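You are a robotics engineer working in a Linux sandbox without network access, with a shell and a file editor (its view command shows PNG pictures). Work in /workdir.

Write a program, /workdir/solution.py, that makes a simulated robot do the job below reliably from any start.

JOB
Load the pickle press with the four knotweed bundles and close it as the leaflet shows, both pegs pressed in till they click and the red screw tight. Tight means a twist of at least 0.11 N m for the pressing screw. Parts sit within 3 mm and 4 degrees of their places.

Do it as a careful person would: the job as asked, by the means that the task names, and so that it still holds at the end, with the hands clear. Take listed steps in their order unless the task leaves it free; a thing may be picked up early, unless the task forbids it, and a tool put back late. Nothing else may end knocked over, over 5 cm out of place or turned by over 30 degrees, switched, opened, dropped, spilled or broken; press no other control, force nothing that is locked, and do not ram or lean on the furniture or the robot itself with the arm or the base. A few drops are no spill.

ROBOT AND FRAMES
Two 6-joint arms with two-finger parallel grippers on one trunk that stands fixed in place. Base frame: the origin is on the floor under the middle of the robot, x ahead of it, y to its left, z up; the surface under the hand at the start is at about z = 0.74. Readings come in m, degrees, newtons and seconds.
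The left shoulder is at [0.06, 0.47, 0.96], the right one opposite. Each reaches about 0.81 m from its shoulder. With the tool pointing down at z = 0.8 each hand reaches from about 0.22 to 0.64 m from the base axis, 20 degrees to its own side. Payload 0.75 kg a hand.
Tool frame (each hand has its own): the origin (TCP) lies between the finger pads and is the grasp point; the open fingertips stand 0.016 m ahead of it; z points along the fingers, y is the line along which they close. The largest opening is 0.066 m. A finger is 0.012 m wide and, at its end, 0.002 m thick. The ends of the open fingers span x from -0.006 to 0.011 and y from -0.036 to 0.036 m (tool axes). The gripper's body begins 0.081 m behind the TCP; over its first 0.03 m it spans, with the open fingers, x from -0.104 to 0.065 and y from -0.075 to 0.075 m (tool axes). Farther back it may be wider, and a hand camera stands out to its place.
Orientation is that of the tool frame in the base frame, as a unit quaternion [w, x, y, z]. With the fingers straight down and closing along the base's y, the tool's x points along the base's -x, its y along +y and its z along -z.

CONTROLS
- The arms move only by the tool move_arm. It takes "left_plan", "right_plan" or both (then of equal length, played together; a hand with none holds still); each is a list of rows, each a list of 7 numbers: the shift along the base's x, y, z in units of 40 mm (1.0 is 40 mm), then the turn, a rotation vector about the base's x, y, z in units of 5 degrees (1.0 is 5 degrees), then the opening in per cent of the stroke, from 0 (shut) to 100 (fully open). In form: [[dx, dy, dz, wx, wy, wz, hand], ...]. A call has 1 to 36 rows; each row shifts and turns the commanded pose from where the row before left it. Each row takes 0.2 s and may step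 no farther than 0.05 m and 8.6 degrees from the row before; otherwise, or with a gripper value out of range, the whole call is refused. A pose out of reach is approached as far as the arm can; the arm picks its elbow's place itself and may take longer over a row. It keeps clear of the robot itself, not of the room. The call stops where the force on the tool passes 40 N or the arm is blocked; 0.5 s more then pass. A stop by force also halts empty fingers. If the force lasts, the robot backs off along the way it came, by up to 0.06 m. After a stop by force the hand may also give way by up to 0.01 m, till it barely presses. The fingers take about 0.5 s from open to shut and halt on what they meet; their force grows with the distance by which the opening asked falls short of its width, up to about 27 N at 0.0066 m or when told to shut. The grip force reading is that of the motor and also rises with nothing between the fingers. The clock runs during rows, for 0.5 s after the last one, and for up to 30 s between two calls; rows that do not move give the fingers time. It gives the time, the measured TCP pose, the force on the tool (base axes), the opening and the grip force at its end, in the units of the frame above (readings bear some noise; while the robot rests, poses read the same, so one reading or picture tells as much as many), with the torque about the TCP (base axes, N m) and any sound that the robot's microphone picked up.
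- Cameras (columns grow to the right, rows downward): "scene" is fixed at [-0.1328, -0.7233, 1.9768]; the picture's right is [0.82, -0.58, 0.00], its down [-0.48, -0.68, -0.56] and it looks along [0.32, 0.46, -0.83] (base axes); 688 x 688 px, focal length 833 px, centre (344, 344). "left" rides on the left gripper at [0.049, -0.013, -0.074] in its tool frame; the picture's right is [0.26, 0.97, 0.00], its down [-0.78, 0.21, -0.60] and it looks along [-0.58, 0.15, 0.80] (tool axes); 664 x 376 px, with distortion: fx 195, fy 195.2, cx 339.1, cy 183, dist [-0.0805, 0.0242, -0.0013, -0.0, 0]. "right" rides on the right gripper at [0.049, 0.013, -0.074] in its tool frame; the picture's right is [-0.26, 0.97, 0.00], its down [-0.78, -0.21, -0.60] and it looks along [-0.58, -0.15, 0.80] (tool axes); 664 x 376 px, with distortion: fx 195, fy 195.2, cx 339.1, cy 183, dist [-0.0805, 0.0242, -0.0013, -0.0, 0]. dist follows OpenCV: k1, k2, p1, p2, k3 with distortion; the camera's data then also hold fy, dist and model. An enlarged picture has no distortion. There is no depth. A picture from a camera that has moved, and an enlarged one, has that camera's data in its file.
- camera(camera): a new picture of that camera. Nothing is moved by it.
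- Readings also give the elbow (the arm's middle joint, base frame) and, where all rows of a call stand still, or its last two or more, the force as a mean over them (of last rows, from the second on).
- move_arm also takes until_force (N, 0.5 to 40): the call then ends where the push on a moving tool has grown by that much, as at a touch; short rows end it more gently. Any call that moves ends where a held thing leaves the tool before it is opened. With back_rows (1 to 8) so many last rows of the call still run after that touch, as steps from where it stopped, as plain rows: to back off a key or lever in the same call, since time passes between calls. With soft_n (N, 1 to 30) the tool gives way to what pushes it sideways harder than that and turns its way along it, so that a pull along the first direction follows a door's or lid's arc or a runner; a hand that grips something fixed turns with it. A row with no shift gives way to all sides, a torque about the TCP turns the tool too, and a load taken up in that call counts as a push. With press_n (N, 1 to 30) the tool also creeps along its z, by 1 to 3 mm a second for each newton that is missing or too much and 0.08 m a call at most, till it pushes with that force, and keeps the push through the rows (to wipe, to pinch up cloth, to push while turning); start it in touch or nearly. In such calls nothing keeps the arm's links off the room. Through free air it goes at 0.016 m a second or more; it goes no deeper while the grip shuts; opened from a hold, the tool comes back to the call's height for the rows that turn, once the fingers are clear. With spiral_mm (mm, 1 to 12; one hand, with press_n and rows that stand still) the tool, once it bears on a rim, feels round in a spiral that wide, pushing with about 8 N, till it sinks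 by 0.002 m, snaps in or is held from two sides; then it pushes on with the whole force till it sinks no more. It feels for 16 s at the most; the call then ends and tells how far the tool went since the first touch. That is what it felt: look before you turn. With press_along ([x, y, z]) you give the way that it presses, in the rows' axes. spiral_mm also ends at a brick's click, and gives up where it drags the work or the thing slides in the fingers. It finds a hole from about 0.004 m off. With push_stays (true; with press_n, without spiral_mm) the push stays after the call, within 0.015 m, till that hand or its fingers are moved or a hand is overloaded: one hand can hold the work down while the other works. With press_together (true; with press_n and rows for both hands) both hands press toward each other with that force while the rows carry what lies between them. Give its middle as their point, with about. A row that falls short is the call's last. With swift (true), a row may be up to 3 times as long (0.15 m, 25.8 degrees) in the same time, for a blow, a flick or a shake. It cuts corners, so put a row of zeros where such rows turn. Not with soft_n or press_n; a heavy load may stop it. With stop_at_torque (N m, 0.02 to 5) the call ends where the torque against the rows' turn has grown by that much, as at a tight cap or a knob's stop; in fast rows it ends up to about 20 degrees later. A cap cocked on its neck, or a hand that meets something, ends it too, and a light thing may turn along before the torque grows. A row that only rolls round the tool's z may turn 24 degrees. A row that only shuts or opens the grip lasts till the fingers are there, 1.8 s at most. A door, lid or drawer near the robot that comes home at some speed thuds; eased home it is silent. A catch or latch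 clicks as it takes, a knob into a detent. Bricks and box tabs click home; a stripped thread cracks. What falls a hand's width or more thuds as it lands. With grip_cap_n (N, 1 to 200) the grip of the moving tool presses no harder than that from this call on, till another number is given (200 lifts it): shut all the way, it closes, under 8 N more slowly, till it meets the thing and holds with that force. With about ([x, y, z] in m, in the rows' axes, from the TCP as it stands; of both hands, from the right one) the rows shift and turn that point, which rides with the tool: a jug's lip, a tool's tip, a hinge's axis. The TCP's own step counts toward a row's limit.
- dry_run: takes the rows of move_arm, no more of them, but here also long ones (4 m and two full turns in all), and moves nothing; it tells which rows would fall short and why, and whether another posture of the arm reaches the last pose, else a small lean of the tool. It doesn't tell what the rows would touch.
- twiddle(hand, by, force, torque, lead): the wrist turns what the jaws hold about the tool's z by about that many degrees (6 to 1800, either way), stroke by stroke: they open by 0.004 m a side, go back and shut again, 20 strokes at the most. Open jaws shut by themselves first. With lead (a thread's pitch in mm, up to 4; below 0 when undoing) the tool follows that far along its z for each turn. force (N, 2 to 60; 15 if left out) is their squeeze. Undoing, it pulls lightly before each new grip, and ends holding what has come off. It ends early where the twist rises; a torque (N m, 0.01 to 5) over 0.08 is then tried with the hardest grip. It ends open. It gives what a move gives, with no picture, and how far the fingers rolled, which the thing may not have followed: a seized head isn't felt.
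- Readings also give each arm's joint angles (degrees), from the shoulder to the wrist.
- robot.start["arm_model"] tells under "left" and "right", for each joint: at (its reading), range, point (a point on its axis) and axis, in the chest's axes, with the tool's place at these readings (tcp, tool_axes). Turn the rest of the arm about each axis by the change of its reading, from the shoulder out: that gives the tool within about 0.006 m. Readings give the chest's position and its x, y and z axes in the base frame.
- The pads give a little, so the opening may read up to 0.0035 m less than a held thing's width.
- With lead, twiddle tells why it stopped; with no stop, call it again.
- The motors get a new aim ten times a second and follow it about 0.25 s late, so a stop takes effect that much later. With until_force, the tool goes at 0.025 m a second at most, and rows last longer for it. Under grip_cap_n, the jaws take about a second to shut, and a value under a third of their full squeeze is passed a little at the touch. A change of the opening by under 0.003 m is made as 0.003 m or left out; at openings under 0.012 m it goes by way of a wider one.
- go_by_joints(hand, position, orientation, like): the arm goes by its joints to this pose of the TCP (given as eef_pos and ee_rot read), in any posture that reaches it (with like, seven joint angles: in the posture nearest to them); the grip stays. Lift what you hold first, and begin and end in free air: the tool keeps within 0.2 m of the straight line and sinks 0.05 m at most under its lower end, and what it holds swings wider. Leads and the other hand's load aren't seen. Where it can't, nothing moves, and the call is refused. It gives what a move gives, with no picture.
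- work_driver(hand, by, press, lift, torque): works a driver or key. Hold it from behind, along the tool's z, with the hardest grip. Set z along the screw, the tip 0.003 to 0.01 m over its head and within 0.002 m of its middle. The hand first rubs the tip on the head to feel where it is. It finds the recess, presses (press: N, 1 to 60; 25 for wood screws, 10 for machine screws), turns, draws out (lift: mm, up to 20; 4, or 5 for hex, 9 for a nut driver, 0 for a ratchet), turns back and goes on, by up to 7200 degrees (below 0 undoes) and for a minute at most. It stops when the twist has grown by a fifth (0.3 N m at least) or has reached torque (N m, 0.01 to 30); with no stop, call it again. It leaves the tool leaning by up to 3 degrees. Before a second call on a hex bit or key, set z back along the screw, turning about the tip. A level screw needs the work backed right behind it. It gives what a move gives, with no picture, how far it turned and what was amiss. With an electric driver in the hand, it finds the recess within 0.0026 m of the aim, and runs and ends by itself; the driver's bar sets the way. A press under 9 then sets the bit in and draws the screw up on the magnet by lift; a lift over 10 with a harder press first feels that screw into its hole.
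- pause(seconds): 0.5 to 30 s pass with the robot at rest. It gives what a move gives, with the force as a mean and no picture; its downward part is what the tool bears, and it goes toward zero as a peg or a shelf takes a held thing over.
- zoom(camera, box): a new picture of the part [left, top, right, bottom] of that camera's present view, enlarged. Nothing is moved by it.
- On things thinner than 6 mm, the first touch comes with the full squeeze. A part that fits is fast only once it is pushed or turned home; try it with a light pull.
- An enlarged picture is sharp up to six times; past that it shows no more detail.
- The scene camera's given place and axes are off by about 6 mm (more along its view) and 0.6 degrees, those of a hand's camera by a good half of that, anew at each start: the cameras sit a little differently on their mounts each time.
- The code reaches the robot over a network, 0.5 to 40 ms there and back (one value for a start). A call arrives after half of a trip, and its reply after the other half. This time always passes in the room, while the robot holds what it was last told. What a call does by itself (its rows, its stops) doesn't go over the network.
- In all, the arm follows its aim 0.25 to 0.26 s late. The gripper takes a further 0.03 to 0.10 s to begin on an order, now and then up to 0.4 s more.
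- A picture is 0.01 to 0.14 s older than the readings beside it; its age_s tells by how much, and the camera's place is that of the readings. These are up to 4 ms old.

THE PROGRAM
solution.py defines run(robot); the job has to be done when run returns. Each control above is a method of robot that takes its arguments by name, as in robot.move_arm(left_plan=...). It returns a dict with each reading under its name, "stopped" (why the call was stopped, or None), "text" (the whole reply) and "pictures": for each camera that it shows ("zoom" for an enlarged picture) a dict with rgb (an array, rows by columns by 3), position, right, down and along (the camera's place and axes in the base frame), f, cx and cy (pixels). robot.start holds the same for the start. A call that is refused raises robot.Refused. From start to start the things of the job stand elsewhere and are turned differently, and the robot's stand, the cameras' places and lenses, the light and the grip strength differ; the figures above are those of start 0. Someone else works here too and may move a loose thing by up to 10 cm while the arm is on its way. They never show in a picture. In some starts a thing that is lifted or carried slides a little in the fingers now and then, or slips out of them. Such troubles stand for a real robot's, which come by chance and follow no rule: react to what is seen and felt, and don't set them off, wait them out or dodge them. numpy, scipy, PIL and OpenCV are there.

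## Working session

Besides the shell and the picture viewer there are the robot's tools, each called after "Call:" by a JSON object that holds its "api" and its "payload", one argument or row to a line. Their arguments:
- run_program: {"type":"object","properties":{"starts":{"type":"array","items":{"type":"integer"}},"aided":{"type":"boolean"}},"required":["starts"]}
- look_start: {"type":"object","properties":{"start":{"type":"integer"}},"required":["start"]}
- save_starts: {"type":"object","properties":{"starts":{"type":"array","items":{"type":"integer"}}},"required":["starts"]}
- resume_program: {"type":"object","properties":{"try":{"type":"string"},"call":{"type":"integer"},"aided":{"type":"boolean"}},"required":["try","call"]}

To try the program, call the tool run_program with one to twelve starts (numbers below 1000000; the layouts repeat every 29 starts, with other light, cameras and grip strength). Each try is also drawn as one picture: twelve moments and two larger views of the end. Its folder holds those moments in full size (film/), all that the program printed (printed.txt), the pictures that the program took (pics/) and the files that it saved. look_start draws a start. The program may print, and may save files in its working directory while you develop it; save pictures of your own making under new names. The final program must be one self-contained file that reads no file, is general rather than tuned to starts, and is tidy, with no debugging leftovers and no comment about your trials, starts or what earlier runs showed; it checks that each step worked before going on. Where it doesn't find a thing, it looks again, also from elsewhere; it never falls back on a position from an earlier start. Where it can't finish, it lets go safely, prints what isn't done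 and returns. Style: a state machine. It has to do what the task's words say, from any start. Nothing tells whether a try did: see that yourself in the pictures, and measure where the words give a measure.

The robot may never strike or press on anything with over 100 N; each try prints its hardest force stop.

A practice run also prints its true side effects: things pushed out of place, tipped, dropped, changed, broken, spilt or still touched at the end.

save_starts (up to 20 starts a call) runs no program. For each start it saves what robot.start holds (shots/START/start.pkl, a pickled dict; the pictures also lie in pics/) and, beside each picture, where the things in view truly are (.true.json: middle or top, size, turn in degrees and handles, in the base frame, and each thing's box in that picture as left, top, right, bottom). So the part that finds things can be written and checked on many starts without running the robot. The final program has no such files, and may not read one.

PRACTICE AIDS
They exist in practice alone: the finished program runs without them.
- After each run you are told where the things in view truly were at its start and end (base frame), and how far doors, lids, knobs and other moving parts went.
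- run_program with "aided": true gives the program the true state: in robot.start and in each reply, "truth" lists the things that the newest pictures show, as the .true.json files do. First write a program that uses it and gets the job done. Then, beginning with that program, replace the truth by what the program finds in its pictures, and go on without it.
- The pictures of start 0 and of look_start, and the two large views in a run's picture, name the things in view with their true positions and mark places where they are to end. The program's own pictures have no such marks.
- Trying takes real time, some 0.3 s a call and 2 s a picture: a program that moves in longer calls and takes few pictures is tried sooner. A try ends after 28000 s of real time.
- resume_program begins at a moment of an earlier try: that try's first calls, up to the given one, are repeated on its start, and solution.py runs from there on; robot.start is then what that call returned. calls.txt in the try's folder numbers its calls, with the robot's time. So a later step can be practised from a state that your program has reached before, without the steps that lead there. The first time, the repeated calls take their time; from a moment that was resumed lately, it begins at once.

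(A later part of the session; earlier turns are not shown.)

```bash
cd /workdir; cat src/i_job.py
```

```text
# ---------------------------------------------------------------- the job

class Seat:
    """A place in the tub's frame (mm), with the poses in which a part may be brought there.

    entry: how far over the seat the part first meets the press
    drops, rolls, aside: from what heights, how far tipped about its y and how far off in x it is let go
    tipping: how much it matters there that the fingers close on the level
    """

    def __init__(self, x, z, entry, yaws=(0, 180), drops=(0,), rolls=(0,), aside=0, tipping=0):
        self.at, self.entry, self.tipping = shift(x, 0, z), entry, tipping
        ways = list(product(rolls, drops, yaws))
        self.poses = np.array([shift(x + aside, 0, z + drop) @ spin(Y, roll) @ spin(UP, yaw)
                               for roll, drop, yaw in ways])
        self.surcharges = np.array([0.15 * (drop - drops[0]) + 0.4 * abs(roll) for roll, drop, _ in ways])

    def goals(self, tub, lift=None):
        return Goals(tub.pose @ self.poses, lift or self.entry + 25, self.surcharges, self.tipping)


ALL_ROUND = range(0, 360, 15)
GRID_SEAT = Seat(0, 4, 62, drops=(3,))
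BUNDLE_SEATS = ([Seat(60 * side, 21.7, 58, drops=(11,), rolls=(-6, 6, 0), aside=-2.7 * side) for side in (1, -1)]
                + [Seat(23 * side, 21.7, 58, drops=(18, 21), tipping=20) for side in (1, -1)])
PLATE_SEAT = Seat(0, 35.4, 31, drops=(3,))
RIM_SEAT = Seat(0, 60.5, 5.5)
PEG_SEATS = [Seat(x, 78, 15.8, ALL_ROUND) for x in (LUG, -LUG)]
SCREW_SEAT = Seat(0, 108.5, 17.6, ALL_ROUND)
WING_GRASPS = [Grasp((0, 0, 0.6), 7, 56, 66, yaw) for yaw in (90, -90)]
COVERS = (GRID, PLATE, LID)
THREAD_PITCH = 4 * MM
TIGHT = 0.17


class State(Enum):
    SURVEY = "find the parts"
    TUB = "stand the tub within easy reach"
    GRID = "put the grid into the tub"
    BUNDLES = "lay the four bundles on the grid"
    PLATE = "put the plate on the bundles"
    LID = "put the lid on"
    PEGS = "press both pegs in till they click"
    SCREW = "put the screw into the lid"
    TIGHTEN = "tighten the screw"
    CLEAR = "take the hands away"
    DONE = "nothing"


LOADING = (State.GRID, State.BUNDLES, State.PLATE, State.LID)


class PressJob(Worker):
    """Each state's handler does one piece of work and returns the next state, or raises a Setback.

    A part counts as fitted once it has the tub as its carrier.
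    """

    PATIENCE = 16
    MOST_STEPS = 150
    MOST_STRAIGHTENINGS = 9

    def __init__(self, robot):
        self.tub, self.lid = Thing("tub", TUB), Thing("lid", LID)
        self.grid, self.plate, self.screw = Thing("grid", GRID), Thing("plate", PLATE), Thing("screw", SCREW)
        self.bundles = [Thing("bundle", BUNDLE) for _ in BUNDLE_SEATS]
        self.pegs = [Thing("peg", PEG) for _ in PEG_SEATS]
        super().__init__(robot, [
            Thing("leaflet", LEAFLET), Thing("press board", PRESS_BOARD), Thing("bundle board", BUNDLE_BOARD),
            self.tub, self.lid, self.grid, self.plate, self.screw, *self.bundles, *self.pegs])
        self.calibrated, self.clicked, self.straightenings = set(), set(), 0
        self.site, self.pending, self.moved_aside = None, State.GRID, set()
        self.handlers = {
            State.SURVEY: self.survey, State.TUB: self.place_tub, State.GRID: self.fit_grid,
            State.BUNDLES: self.fit_bundle, State.PLATE: self.fit_plate, State.LID: self.fit_lid,
            State.PEGS: self.fit_peg, State.SCREW: self.fit_screw, State.TIGHTEN: self.tighten,
            State.CLEAR: self.clear}

    def run(self):
        state, setbacks = State.SURVEY, 0
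        for _ in range(self.MOST_STEPS):
            if state is State.DONE or setbacks >= self.PATIENCE:
                break
            try:
                if setbacks:
                    self.recover()
                if state not in (State.SURVEY, State.CLEAR):
                    self.find()
                if self.tub_is_ill_placed(state):
                    self.pending, state = state, State.TUB
                state, setbacks = self.handlers[state](), 0
            except (Setback, self.robot.Refused, np.linalg.LinAlgError) as trouble:
                print(f"Trying to {state.value}: {trouble}")
                setbacks += 1
                self.fumbles += not isinstance(trouble, Slide)
        if state is State.DONE:
            print("The press is loaded and closed, both pegs have clicked and the screw is tight.")
        else:
            self.give_up(self.pending if state is State.TUB else state)

    def tub_is_ill_placed(self, state):
        """Whether the tub has strayed from its site while it is loaded, or stands where the screw can't be turned."""
        if state in LOADING:
            distance, angle = gap(self.site, self.tub.pose)
            return distance > 0.025 or angle > 12
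        return state in (State.SCREW, State.TIGHTEN) and np.isinf(self.turning_efforts(self.tub.pose[None], 0)[0])

    def recover(self):
        """Get clear after a setback, in which the tub may have been nudged."""
        if self.tub.known and self.tub.carrier is None:
            self.map.loosen(self.tub, spread((4, 4, 0), (0, 0, 2.5)))
        for hand in self.hands:
            if hand not in self.parked:
                self.map.loosen(hand, spread(2 * min(self.fumbles, 4), 0.3 * min(self.fumbles, 4)))
                with suppress(Setback):
                    self.retreat(hand)
                    self.uncover_tub(hand)

    def uncover_tub(self, hand):
        """Take a load out from over the tub, where it is in the cameras' way."""
        tub = self.tub.pose if self.tub.known else self.tub.last_seen
        if hand.load not in (None, self.tub) and norm((hand.load.pose - tub)[:2, 3]) < 0.14:
            homeward = unit((hand.arm.shoulder - hand.pose[:3, 3]) * [1, 1, 0])
            self.travel(hand, moved(hand.pose, 0.02 * UP + 0.14 * homeward))

    def give_up(self, state):
        """Set down what is held, at a free place if one can be had, and take the hands away."""
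        for hand in self.hands:
            for way in (self.put_aside, self.put_aside, self.put_aside, self.put_down_here, self.park, self.park):
                with suppress(Setback, self.robot.Refused):
                    if bool(hand.load) != (way == self.park):
                        way(hand)
        states = list(State)
        print("Not done: " + "; ".join(left.value for left in states[states.index(state):-2]))

    # -- steps common to all parts

    def loose(self, things):
        """Those things that are not fitted yet; if one of them is in a hand or in the tub, just that one."""
        things = [thing for thing in things if thing.carrier is not self.tub]
        return [thing for thing in things if thing.carrier or self.over_tub(thing)][:1] or things

    def over_tub(self, thing):
        return (abs(self.in_tub(thing)[:2, 3]) < [0.11, 0.054]).all()

    def in_tub(self, thing):
        return inverse(self.tub.pose) @ thing.pose

    def vacant(self, seats, things):
        return [seat for seat in seats
                if not any(thing.carrier is self.tub and gap(thing.local, seat.at)[0] < 12 * MM for thing in things)]

    def easiest(self, things, seat):
        """The thing that is most easily brought to a seat."""
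        def cost(thing):
            planner = Planner(self.room(thing), self.hands, GRASPS[thing.shape])
            takes = planner.takes(thing)
            return min(planner.direct(takes, puts).cost, 12 + takes.min())

        if len(things) == 1:
            return things[0]
        puts = Planner(self.room(), self.hands, GRASPS[things[0].shape]).puts(seat.goals(self.tub))
        return min(things, key=cost)

    def over(self, hand, goal, height):
        """The tool pose that holds the load some mm over a pose in the tub's frame."""
        return self.tub.pose @ raised(goal, height) @ inverse(hand.load.local)

    def post_watcher(self, hand, tool):
        """Bring the other hand to where it sees the tub, and the load with the tool at a pose. Returns that hand."""
        watcher, at = self.other(hand), tool @ hand.load.local
        obstacles = hand.obstacles(tool)
        middle = (at[:3, 3] + apply(self.tub.pose, RIM_SEAT.at[:3, 3]) / 2) / 1.5
        tools, costs = self.posts(watcher, middle, Room(self.room_for(watcher).obstacles + obstacles + hand.burden(tool)))
        if len(tools) == 0:
            return None
        rays = unit(at[:3, 3] - (tools @ watcher.mount)[:, :3, 3])
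        merits = (self.eyes.shares(watcher, tools, hand.load, at, obstacles)
                  + 1.5 * self.eyes.shares(watcher, tools, self.tub, self.tub.pose)
                  + np.minimum(norm(np.cross(rays, unit(at[:3, 3] - (tool @ hand.mount)[:3, 3]))), 0.85)
                  + 0.4 * np.minimum(abs(rays @ tool[:3, 1]), 0.5))
        self.travel(watcher, tools[(merits - costs + self.whims(len(costs))).argmax()])
        self.look(watcher, self.tub)
        return watcher

    def see_tub(self, camera):
        """Bring a camera into step with the tub, by its rim and by the grid while that is in sight."""
        bare = self.grid.carrier is self.tub and sum(bundle.carrier is self.tub for bundle in self.bundles) < 2
        return any([self.eyes.observe(camera, self.tub), bare and self.eyes.observe(camera, self.grid, firm=True)])

    def sight(self, hand, watcher=None, hole=None):
        """Measure the load against the tub, or against a hole in it, with both hands' cameras."""
        def sees_tub(camera):
            if hole is not None:
                return self.eyes.pinpoint(camera, self.tub, apply(self.tub.pose, hole))
            return thing is self.lid or self.see_tub(camera)

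        thing = hand.load
        load_seen, tub_seen = [self.see_load(hand, hand)], []
        if watcher:
            tub_seen.append(sees_tub(watcher))
            load_seen.append(self.see_load(watcher, hand))
        tub_seen.append(sees_tub(hand))
        if not any(load_seen) or thing.shape in COVERS and not (load_seen[-1] or self.fumbles > 2):
            raise Setback(f"the {thing.name} is not to be made out in the fingers")
        if not any(tub_seen) and not (thing.shape in COVERS and self.fumbles > 0):
            raise Setback("the tub is not to be seen")

    def hover(self, hand, watcher, goal, height, tolerance, hole=None):
        """Hold the load lined up (within a tolerance, mm) some mm over a pose in the tub's frame."""
        thing = hand.load
        marks = thing.shape.bounds if hole is None else np.array([thing.shape.points[:, 2].min() * UP, 0 * UP])
        for attempt in range(7):
            level = height + (0 if attempt else 9)
            self.settle(hand, self.over(hand, goal, level + 14), self.over(hand, goal, level), tries=min(2 + attempt, 4))
            self.sight(hand, watcher, hole)
            distance, angle = gap(inverse(hand.grasp.tool), thing.local)
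            if distance > 5 * MM or angle > 7:
                raise Slide(f"the {thing.name} has slid in the fingers")
            misses = (apply(self.in_tub(thing), marks) - apply(goal, marks)) / MM - level * UP
            if (attempt or tolerance > 2) and abs(misses * [1, 1, 0.3]).max() < tolerance * (0.85 + 0.15 * attempt):
                return
        raise Setback(f"the {thing.name} could not be lined up")

    def bring(self, thing, seat, margin, tolerance, hole=None):
        """Fetch a thing and hold it a margin (mm) short of entering at its seat.

        Returns the hand, the watching hand if there is one, and the pose aimed at in the tub's frame.
        """
        plan = self.fetch(thing, seat.goals(self.tub))
        hand, goal = plan.hand, seat.poses[plan.choice]
        height = seat.entry + margin - (goal[2, 3] - seat.at[2, 3]) / MM
        watcher = self.post_watcher(hand, self.over(hand, goal, height))
        if not watcher:
            self.park(self.other(hand))
        if thing.shape not in COVERS or not watcher:
            self.face(hand, self.tub, self.over(hand, goal, height + 20))
            self.look(hand, self.tub)
        self.travel(hand, self.over(hand, goal, height + 25))
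        self.map.loosen(thing, spread((1.5, 0.1, 1.5), (0.3, 2, 0.3), hand.pose))
        self.hover(hand, watcher, goal, height, tolerance, hole)
        return hand, watcher, goal

    def enter_tub(self, hand, goal, heights):
        """Lower the load into the tub through some heights (mm) over its goal."""
        if self.lower(hand, self.over(hand, goal, 0), heights, 5.5) > heights[-1] + 5.5:
            self.line(hand, raised(hand.pose, 15))
            raise Setback(f"the {hand.load.name} caught on the tub")

    def sits(self, thing, cameras, seat, within):
        """Look at a part at its seat, and count it as fitted if it is within (mm, degrees) of it. Tells which."""
        local = self.in_tub(thing)
        flat = moved(spin(UP, yaw_of(local)), np.r_[local[:2, 3], seat.at[2, 3]])
        self.map.enter(thing, self.tub.pose @ flat, spread((1.5, 1.5, 0.5), (0.7, 0.7, 1.5)), self.tub, self.tub)
        self.map.loosen(self.tub, spread((1, 1, 0), (0, 0, 0.6)))
        seen = any([self.see_tub(camera) and self.eyes.observe(camera, thing) for camera in cameras if camera])
        distance, angle = min((gap(thing.local, seat.at @ spin(UP, yaw)) for yaw in (0, 180)), key=lambda off: off[1])
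        if not (seen and distance < within[0] * MM and angle < within[1]):
            self.map.enter(thing, thing.pose, spread(1, 1), beside=thing)
        return thing.carrier is self.tub

    def review(self, thing, hand, watcher, seat, within):
        """Make sure that a part that was just let go sits in its place."""
        self.face(hand, thing, hand.pose, 1.0)
        if not self.sits(thing, (hand, watcher), seat, within):
            raise Setback(f"the {thing.name} does not sit in its place")

    def lay(self, hand, watcher, goal):
        """Let the load go at a pose in the tub's frame, just over its seat, so that nothing is dragged along."""
        marks = hand.load.shape.bounds
        for _ in range(3):
            self.settle(hand, self.over(hand, goal, 8), self.over(hand, goal, 0), within=0.8 * MM, tries=3)
            self.map.loosen(self.tub, spread((0.5, 0.5, 0), (0, 0, 0.3)))
            self.sight(hand, watcher)
            misses = (apply(self.in_tub(hand.load), marks) - apply(goal, marks)) / MM
            if abs(misses.mean(0) * [1, 1, 0.4]).max() < 0.8 and abs(misses[:, :2]).max() < 1.8:
                break
        else:
            if norm(misses.mean(0)[:2]) > 2.3 and self.fumbles < 3:
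                raise Setback(f"the {hand.load.name} does not come to its place")
        self.let_go(hand)

    def fit_flat(self, thing, seat):
        """Put the grid or the plate into the tub."""
        hand, watcher, goal = self.bring(thing, seat, 11, 1.1)
        self.enter_tub(hand, goal, seat.entry - np.array([3, 9, 17]))
        self.see_load(hand, hand)
        if angle_between(self.in_tub(thing)[:3, 2], UP) > 5:
            raise Setback(f"the {thing.name} is askew")
< truncated lines 292-350 >
...extra = efforts.argmin(), efforts - efforts.min()
        bearable = 6 + 3 * self.fumbles ** 2 + 8 * (self.grid.carrier is tub)
        if tub.carrier is None and extra[0] >= bearable and in_the_way[:, best].any():
            self.move_aside(movable[in_the_way[:, best].argmax()], sites[best])
            return State.TUB
        if tub.carrier is not None or extra[0] >= bearable:
            free = 1 + np.flatnonzero(~in_the_way[:, 1:].any(0))
            sites = np.vstack([sites[free], sites[free] @ spin(UP, 180)])
            plan = self.fetch(tub, Goals(sites, surcharges=np.tile(extra[free], 2)))
            self.set_down(plan.hand, sites[plan.choice])
            self.face(plan.hand, tub, plan.hand.pose)
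            self.look(plan.hand, tub)
        self.site = tub.pose
        return self.pending

    def move_aside(self, thing, site):
        """Take a thing away from the tub's site to where it will be handy."""
        stages = self.stages(thing)
        gaps = Room([(TUB, site)]).leeway(apply(stages, thing.shape.skin))
        if not (gaps > 0.035).any():
            self.moved_aside.add(thing)
            raise Setback(f"there is no other place for the {thing.name}")
        stages, gaps = stages[gaps > 0.035], gaps[gaps > 0.035]
        plan = self.fetch(thing, Goals(stages, surcharges=20 * abs(gaps - 0.08)))
        self.set_down(plan.hand, stages[plan.choice])
        self.moved_aside.add(thing)

    def fit_grid(self):
        self.fit_flat(self.grid, GRID_SEAT)
        return State.BUNDLES

    def fit_bundle(self):
        seats, bundles = self.vacant(BUNDLE_SEATS, self.bundles), self.loose(self.bundles)
        if not seats:
            settled = self.straightenings > self.MOST_STRAIGHTENINGS or self.bundles_lie_right()
            return State.PLATE if settled else State.BUNDLES
        bundle = self.easiest(bundles, seats[0])
        if bundle.carrier is None and self.over_tub(bundle):
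            hand = self.inspect(bundle, [self.tub])
            self.see_tub(hand)
            seat = min(seats, key=lambda seat: gap(seat.at, self.in_tub(bundle))[0])
            if (abs((self.in_tub(bundle) - seat.at)[:3, 3]) < np.array([9, 12, 5]) * MM).all():
                if not self.sits(bundle, [hand], seat, self.bundle_tolerance()):
                    self.straighten(bundle, seat)
                return State.BUNDLES
        hand, watcher, goal = self.bring(bundle, seats[0], 7, 2.5)
        self.enter_tub(hand, goal, (38, 22, 8))
        self.lay_bundle(hand, watcher, goal, seats[0])
        return State.BUNDLES

    def lay_bundle(self, hand, watcher, goal, seat):
        """Let a bundle go over its bay, allowing for how the lower fingertip shoves it aside as it falls past."""
        bundle, half = hand.load, hand.grasp.freed / 2
        self.sight(hand, watcher)
        tips = apply(inverse(self.tub.pose) @ hand.pose, np.array([[0, -half, 16 * MM], [0, half, 16 * MM]]))
        beside = tips[tips[:, 2].argmin(), 0] - self.in_tub(bundle)[0, 3]
        allowance = np.sign(beside) * np.clip(14.7 * MM - abs(beside), 0, 3.3 * MM)
        self.lay(hand, watcher, moved(goal, (seat.at[0, 3] + allowance - goal[0, 3]) * X))
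        self.review(bundle, hand, watcher, seat, self.bundle_tolerance())

    def bundle_tolerance(self):
        """How far (mm, degrees) a bundle may seem to lie off: less while it is easy to get at and little was tried."""
        hemmed_in = sum(self.over_tub(bundle) for bundle in self.bundles) > 2
        return np.add((1.7, 2.5), 0.5 * hemmed_in + 0.08 * self.straightenings)

    def bundles_lie_right(self):
        """Look over all four bundles. Those that are off their places count as loose again."""
        hand = self.inspect(self.tub, self.bundles)
        seats = [min(BUNDLE_SEATS, key=lambda seat: gap(seat.at, bundle.local)[0]) for bundle in self.bundles]
        within = self.bundle_tolerance() + 0.2
        self.straightenings += 0.5
        return all([self.sits(bundle, [hand], seat, within) for bundle, seat in zip(self.bundles, seats)])

    def straighten(self, bundle, seat):
        """Set right a bundle that lies in its bay but off its place, or else take out its neighbour first."""
        self.straightenings += 1
        if self.straightenings > self.MOST_STRAIGHTENINGS:
            print("A bundle lies in its bay but could not be brought quite to its place.")
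            self.map.enter(bundle, bundle.pose, spread(0, 0), beside=bundle, carrier=self.tub)
            return
        planner, goals = Planner(self.room(bundle), self.hands, BAY_GRASPS), seat.goals(self.tub, 30)
        plan = planner.direct(3 * planner.takes(bundle), planner.puts(goals))
        if np.isinf(plan.cost):
            self.take_out_neighbour(bundle)
            return
        hand = plan.hand
        self.take(plan, bundle, 12)
        revised = self.onward(hand, goals)
        goal = seat.poses[(revised if np.isfinite(revised.cost) else plan).choice]
        self.lay_bundle(hand, self.post_watcher(hand, hand.pose), goal, seat)

    def take_out_neighbour(self, bundle):
        """Put aside a bundle that lies next to another in the tub, to make room for the fingers."""
        for other in self.bundles:
            if other is not bundle and self.over_tub(other) and gap(other.pose, bundle.pose)[0] < 55 * MM:
                plan = Planner(self.room(other), self.hands, BAY_GRASPS).handiest(other)
                if np.isfinite(plan.cost):
                    self.take(plan, other, 70)
                    return self.put_aside(plan.hand)
        raise Setback("no hand can straighten the bundle")

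    def fit_plate(self):
        self.fit_flat(self.plate, PLATE_SEAT)
        return State.LID

    def lid_is_down(self):
        """Whether all of the lid's lip has sunk into the tub."""
        local = self.in_tub(self.lid)
        highest = apply(local, block(79, 49, (0, 0)))[:, 2].max()
        return highest < RIM_SEAT.at[2, 3] + 2.7 * MM and angle_between(local[:3, 2], UP) < 1.6

    def fit_lid(self):
        tub, lid = self.tub, self.lid
        hand, watcher, goal = self.bring(lid, RIM_SEAT, 10, 1.3)
        self.line(hand, self.over(hand, goal, 5))
        hand.arm.feel(-hand.local[2, :3], 8, 4)
        self.check(hand)
        for _ in range(2):
            self.map.loosen(lid, spread(0.5, 1))
            self.sight(hand, watcher)
            if self.lid_is_down():
                break
        else:
            self.map.loosen(tub, spread((7, 7, 0), (0, 0, 3)))
            self.line(hand, raised(hand.pose, 30))
            raise Setback("the lid did not sink into the tub")
        self.let_go(hand)
        self.map.loosen(lid, spread(1, 0.7))
        seen = [self.eyes.observe(camera, lid) for camera in (watcher, hand) if camera]
        if not (any(seen) and self.lid_is_down()):
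            raise Setback("the lid does not sit in its place")
        level = moved(spin(UP, yaw_of(lid.pose @ inverse(goal))), np.r_[lid.pose[:2, 3], tub.pose[2, 3]])
        self.map.enter(tub, level, spread((1, 1, 1.5), 0.7), beside=lid)
        tub.shape = LIDDED_TUB
        self.things.remove(lid)
        return State.PEGS

    def plug(self, thing, seat):
        """Bring a peg or the screw to its hole and put its tip in. Returns what bring does."""
        hole = seat.at[:3, 3] + (seat.entry * MM + thing.shape.points[:, 2].min()) * UP
        hand, watcher, goal = self.bring(thing, seat, 5, 0.9, hole)
        for _ in range(3):
            heights = seat.entry - np.array([0, 3, 6, 9])
            if self.lower(hand, self.over(hand, goal, 0), heights) < seat.entry - 3.5:
                return hand, watcher, goal
            self.hover(hand, watcher, goal, seat.entry + 5, 0.9, hole)
        raise Setback(f"the {thing.name} did not find its hole")

    def push_till_click(self, hand, target):
        """Push straight down over a tool pose, harder and harder and with a wiggle. Tells whether a click was heard."""
        arm = hand.arm
        arm.heard = ""
        for force in range(6, 28, 3):
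            forces = 3.5 * (force > 10) * np.array([X, Y, -X, -Y, 0 * X]) - force * UP
            there = moved(target, (hand.pose[2, 3] - target[2, 3]) * UP)
            pushed = arm.push(hand.as_read(there), forces @ hand.local[:3, :3])
            clicked = "snap" in arm.heard or "click" in arm.heard
            if clicked or not pushed or hand.pose[2, 3] < target[2, 3] - 9 * MM:
                break
        arm.resync()
        self.check(hand)
        return clicked

    def make_sure_it_is_in(self, hand, watcher, seat):
        """Keep hold of a peg or the screw, and lift it off, unless it is seen to stand in its hole."""
        thing = hand.load
        self.map.loosen(thing, spread((2, 0.2, 2), (1, 8, 1), hand.pose))
        self.map.loosen(self.tub, spread((2, 2, 0), (0, 0, 1.5)))
        with suppress(Setback):
            self.sight(hand, watcher)
            local = self.in_tub(thing)
            if angle_between(local[:3, 2], UP) < 12 and local[2, 3] < seat.at[2, 3] + (seat.entry - 4) * MM:
                return
        self.line(hand, raised(hand.pose, 25))
        raise Setback(f"the {thing.name} did not go into its hole")

    def stand_in_hole(self, thing, seat, hand, watcher):
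        """Let go of a peg or the screw in its hole, and see that it stands there."""
        self.let_go(hand)
        local = self.in_tub(thing)
        upright = moved(spin(UP, yaw_of(local)), np.r_[seat.at[:2, 3], local[2, 3]])
        self.map.enter(thing, self.tub.pose @ upright, spread((0.7, 0.7, 2.5), 2.5), beside=self.tub, carrier=self.tub)
        self.map.loosen(self.tub, spread((3, 3, 0), (0, 0, 2)))
        seen = [self.eyes.observe(camera, self.tub) and self.eyes.observe(camera, thing)
                for camera in (watcher, hand) if camera]
        return any(seen) and gap(thing.local, seat.at)[0] < 12 * MM

    def press_peg(self, peg):
        """Press a peg that stands in its hole home with the fingertips."""
        hand, tips = self.touch(peg, self.tub, fingertip_grasps(PEG, range(-24, 25, 12), np.eye(4)))
        clicked = self.push_till_click(hand, raised(tips, -5))
        depth = tips[2, 3] - hand.pose[2, 3]
        self.line(hand, raised(hand.pose, 45))
        peg.local = moved(peg.local, -depth * UP)
        self.map.loosen(peg, spread((0.5, 0.5, 2), 1))
        self.map.loosen(self.tub, spread((3, 3, 0), (0, 0, 2)))
        self.look(hand, self.tub)
        if not clicked and not (self.eyes.observe(hand, peg) and peg.local[2, 3] < PEG_SEATS[0].at[2, 3] + 2 * MM):
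            raise Setback("the peg did not click")
        self.clicked.add(peg)

    def fit_peg(self):
        standing = [peg for peg in self.pegs if peg.carrier is self.tub and peg not in self.clicked]
        seats = self.vacant(PEG_SEATS, self.pegs)
        if standing:
            self.press_peg(standing[0])
        elif seats:
            peg = self.easiest(self.loose(self.pegs), seats[0])
            hand, watcher, goal = self.plug(peg, seats[0])
            if self.push_till_click(hand, self.over(hand, goal, 0)):
                self.clicked.add(peg)
            else:
                self.make_sure_it_is_in(hand, watcher, seats[0])
            if not self.stand_in_hole(peg, seats[0], hand, watcher) and peg not in self.clicked:
                self.map.forget(peg)
                raise Setback("the peg does not stand in its hole")
        return State.PEGS if standing or seats else State.SCREW

    def fit_screw(self):
        hand, watcher, goal = self.plug(self.screw, SCREW_SEAT)
        if self.lower(hand, self.over(hand, goal, 0), (5, 2, -1, -4, -7), (6, 5, 4, 4, 4)) > 5:
            raise Setback("the screw stuck in its hole")
        hand.arm.resync()
        if not self.stand_in_hole(self.screw, SCREW_SEAT, hand, watcher):
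            self.map.forget(self.screw)
            raise Setback("the screw does not stand in its hole")
        return State.TIGHTEN

    def screw_axis(self):
        return self.tub.pose @ moved(spin(UP, yaw_of(self.screw.local)), self.screw.local[2, 3] * UP)

    def tighten(self):
        """Turn the screw by its wings, half a turn at a time, till it holds against the twist."""
        tub, screw = self.tub, self.screw
        options = [(strain(hand, self.screw_axis() @ grasp.tool, 50), hand, grasp.tool) for hand in self.hands
                   for grasp in WING_GRASPS
                   if -166 < hand.arm.postures(hand.as_read(self.screw_axis() @ grasp.tool))[5] < 16]
        if not options:
            raise Setback("no hand reaches the screw from above")
        _, hand, wings = min(options, key=lambda option: option[0])
        arm = hand.arm
        self.park(self.other(hand))
        self.retreat(hand)
        arm.grip(Arm.OPEN)
        self.face(hand, tub, raised(self.screw_axis() @ wings, 50))
        self.look(hand, tub)
        self.travel(hand, raised(self.screw_axis() @ wings, 42))
        self.look(hand, tub)
        self.map.loosen(screw, spread((0.3, 0.3, 1), (0.5, 0.5, 3)))
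        if not self.eyes.observe(hand, screw):
            raise Setback("the screw is not to be made out")
        self.settle(hand, raised(self.screw_axis() @ wings, 36), raised(self.screw_axis() @ wings, 21))
        push = 2 * MM
        for _ in range(14):
            self.line(hand, self.screw_axis() @ wings)
            if abs(arm.grip(0) - 55.5 * MM) > 3 * MM:
                arm.grip(Arm.OPEN)
                raise Setback("the fingers did not close on the screw's wings")
            start, before = arm.posture[5], tub.pose
            held = inverse(hand.pose) @ screw.pose
            degrees = min(180, 140 - start)
            tight = arm.twist(arm.commanded @ shift(x=2.6), degrees, THREAD_PITCH * degrees / 360 + push, TIGHT)
            at = hand.pose @ held
            arm.grip(Arm.OPEN)
            self.map.loosen(tub, spread((2, 2, 0), (0, 0, 5)))
            self.look(hand, tub)
            along = (yaw_of(before) - yaw_of(tub.pose) + 180) % 360 - 180
            sunk = THREAD_PITCH * (arm.posture[5] - start - along) / 360
            screw.local = moved(spin(UP, yaw_of(inverse(tub.pose) @ at)), (screw.local[2, 3] - sunk) * UP)
            self.map.loosen(screw, spread((0.3, 0.3, 1), (0.5, 0.5, 2)))
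            self.eyes.observe(hand, screw)
            if tight and screw.local[2, 3] < SCREW_SEAT.at[2, 3] - 7 * MM:
                self.line(hand, raised(hand.pose, 45))
                return State.CLEAR
            push = min(push + 4 * MM * (along > 5), 10 * MM)
            wings = wings if arm.posture[5] < 16 else spin(UP, 180) @ wings
            self.check(hand, arm.follow([arm.postures(hand.as_read(raised(self.screw_axis() @ wings, 3)))]))
        raise Setback("the screw does not get tight")

    def clear(self):
        for hand in self.hands:
            self.park(hand)
        return State.DONE


def run(robot):
    PressJob(robot).run()
```

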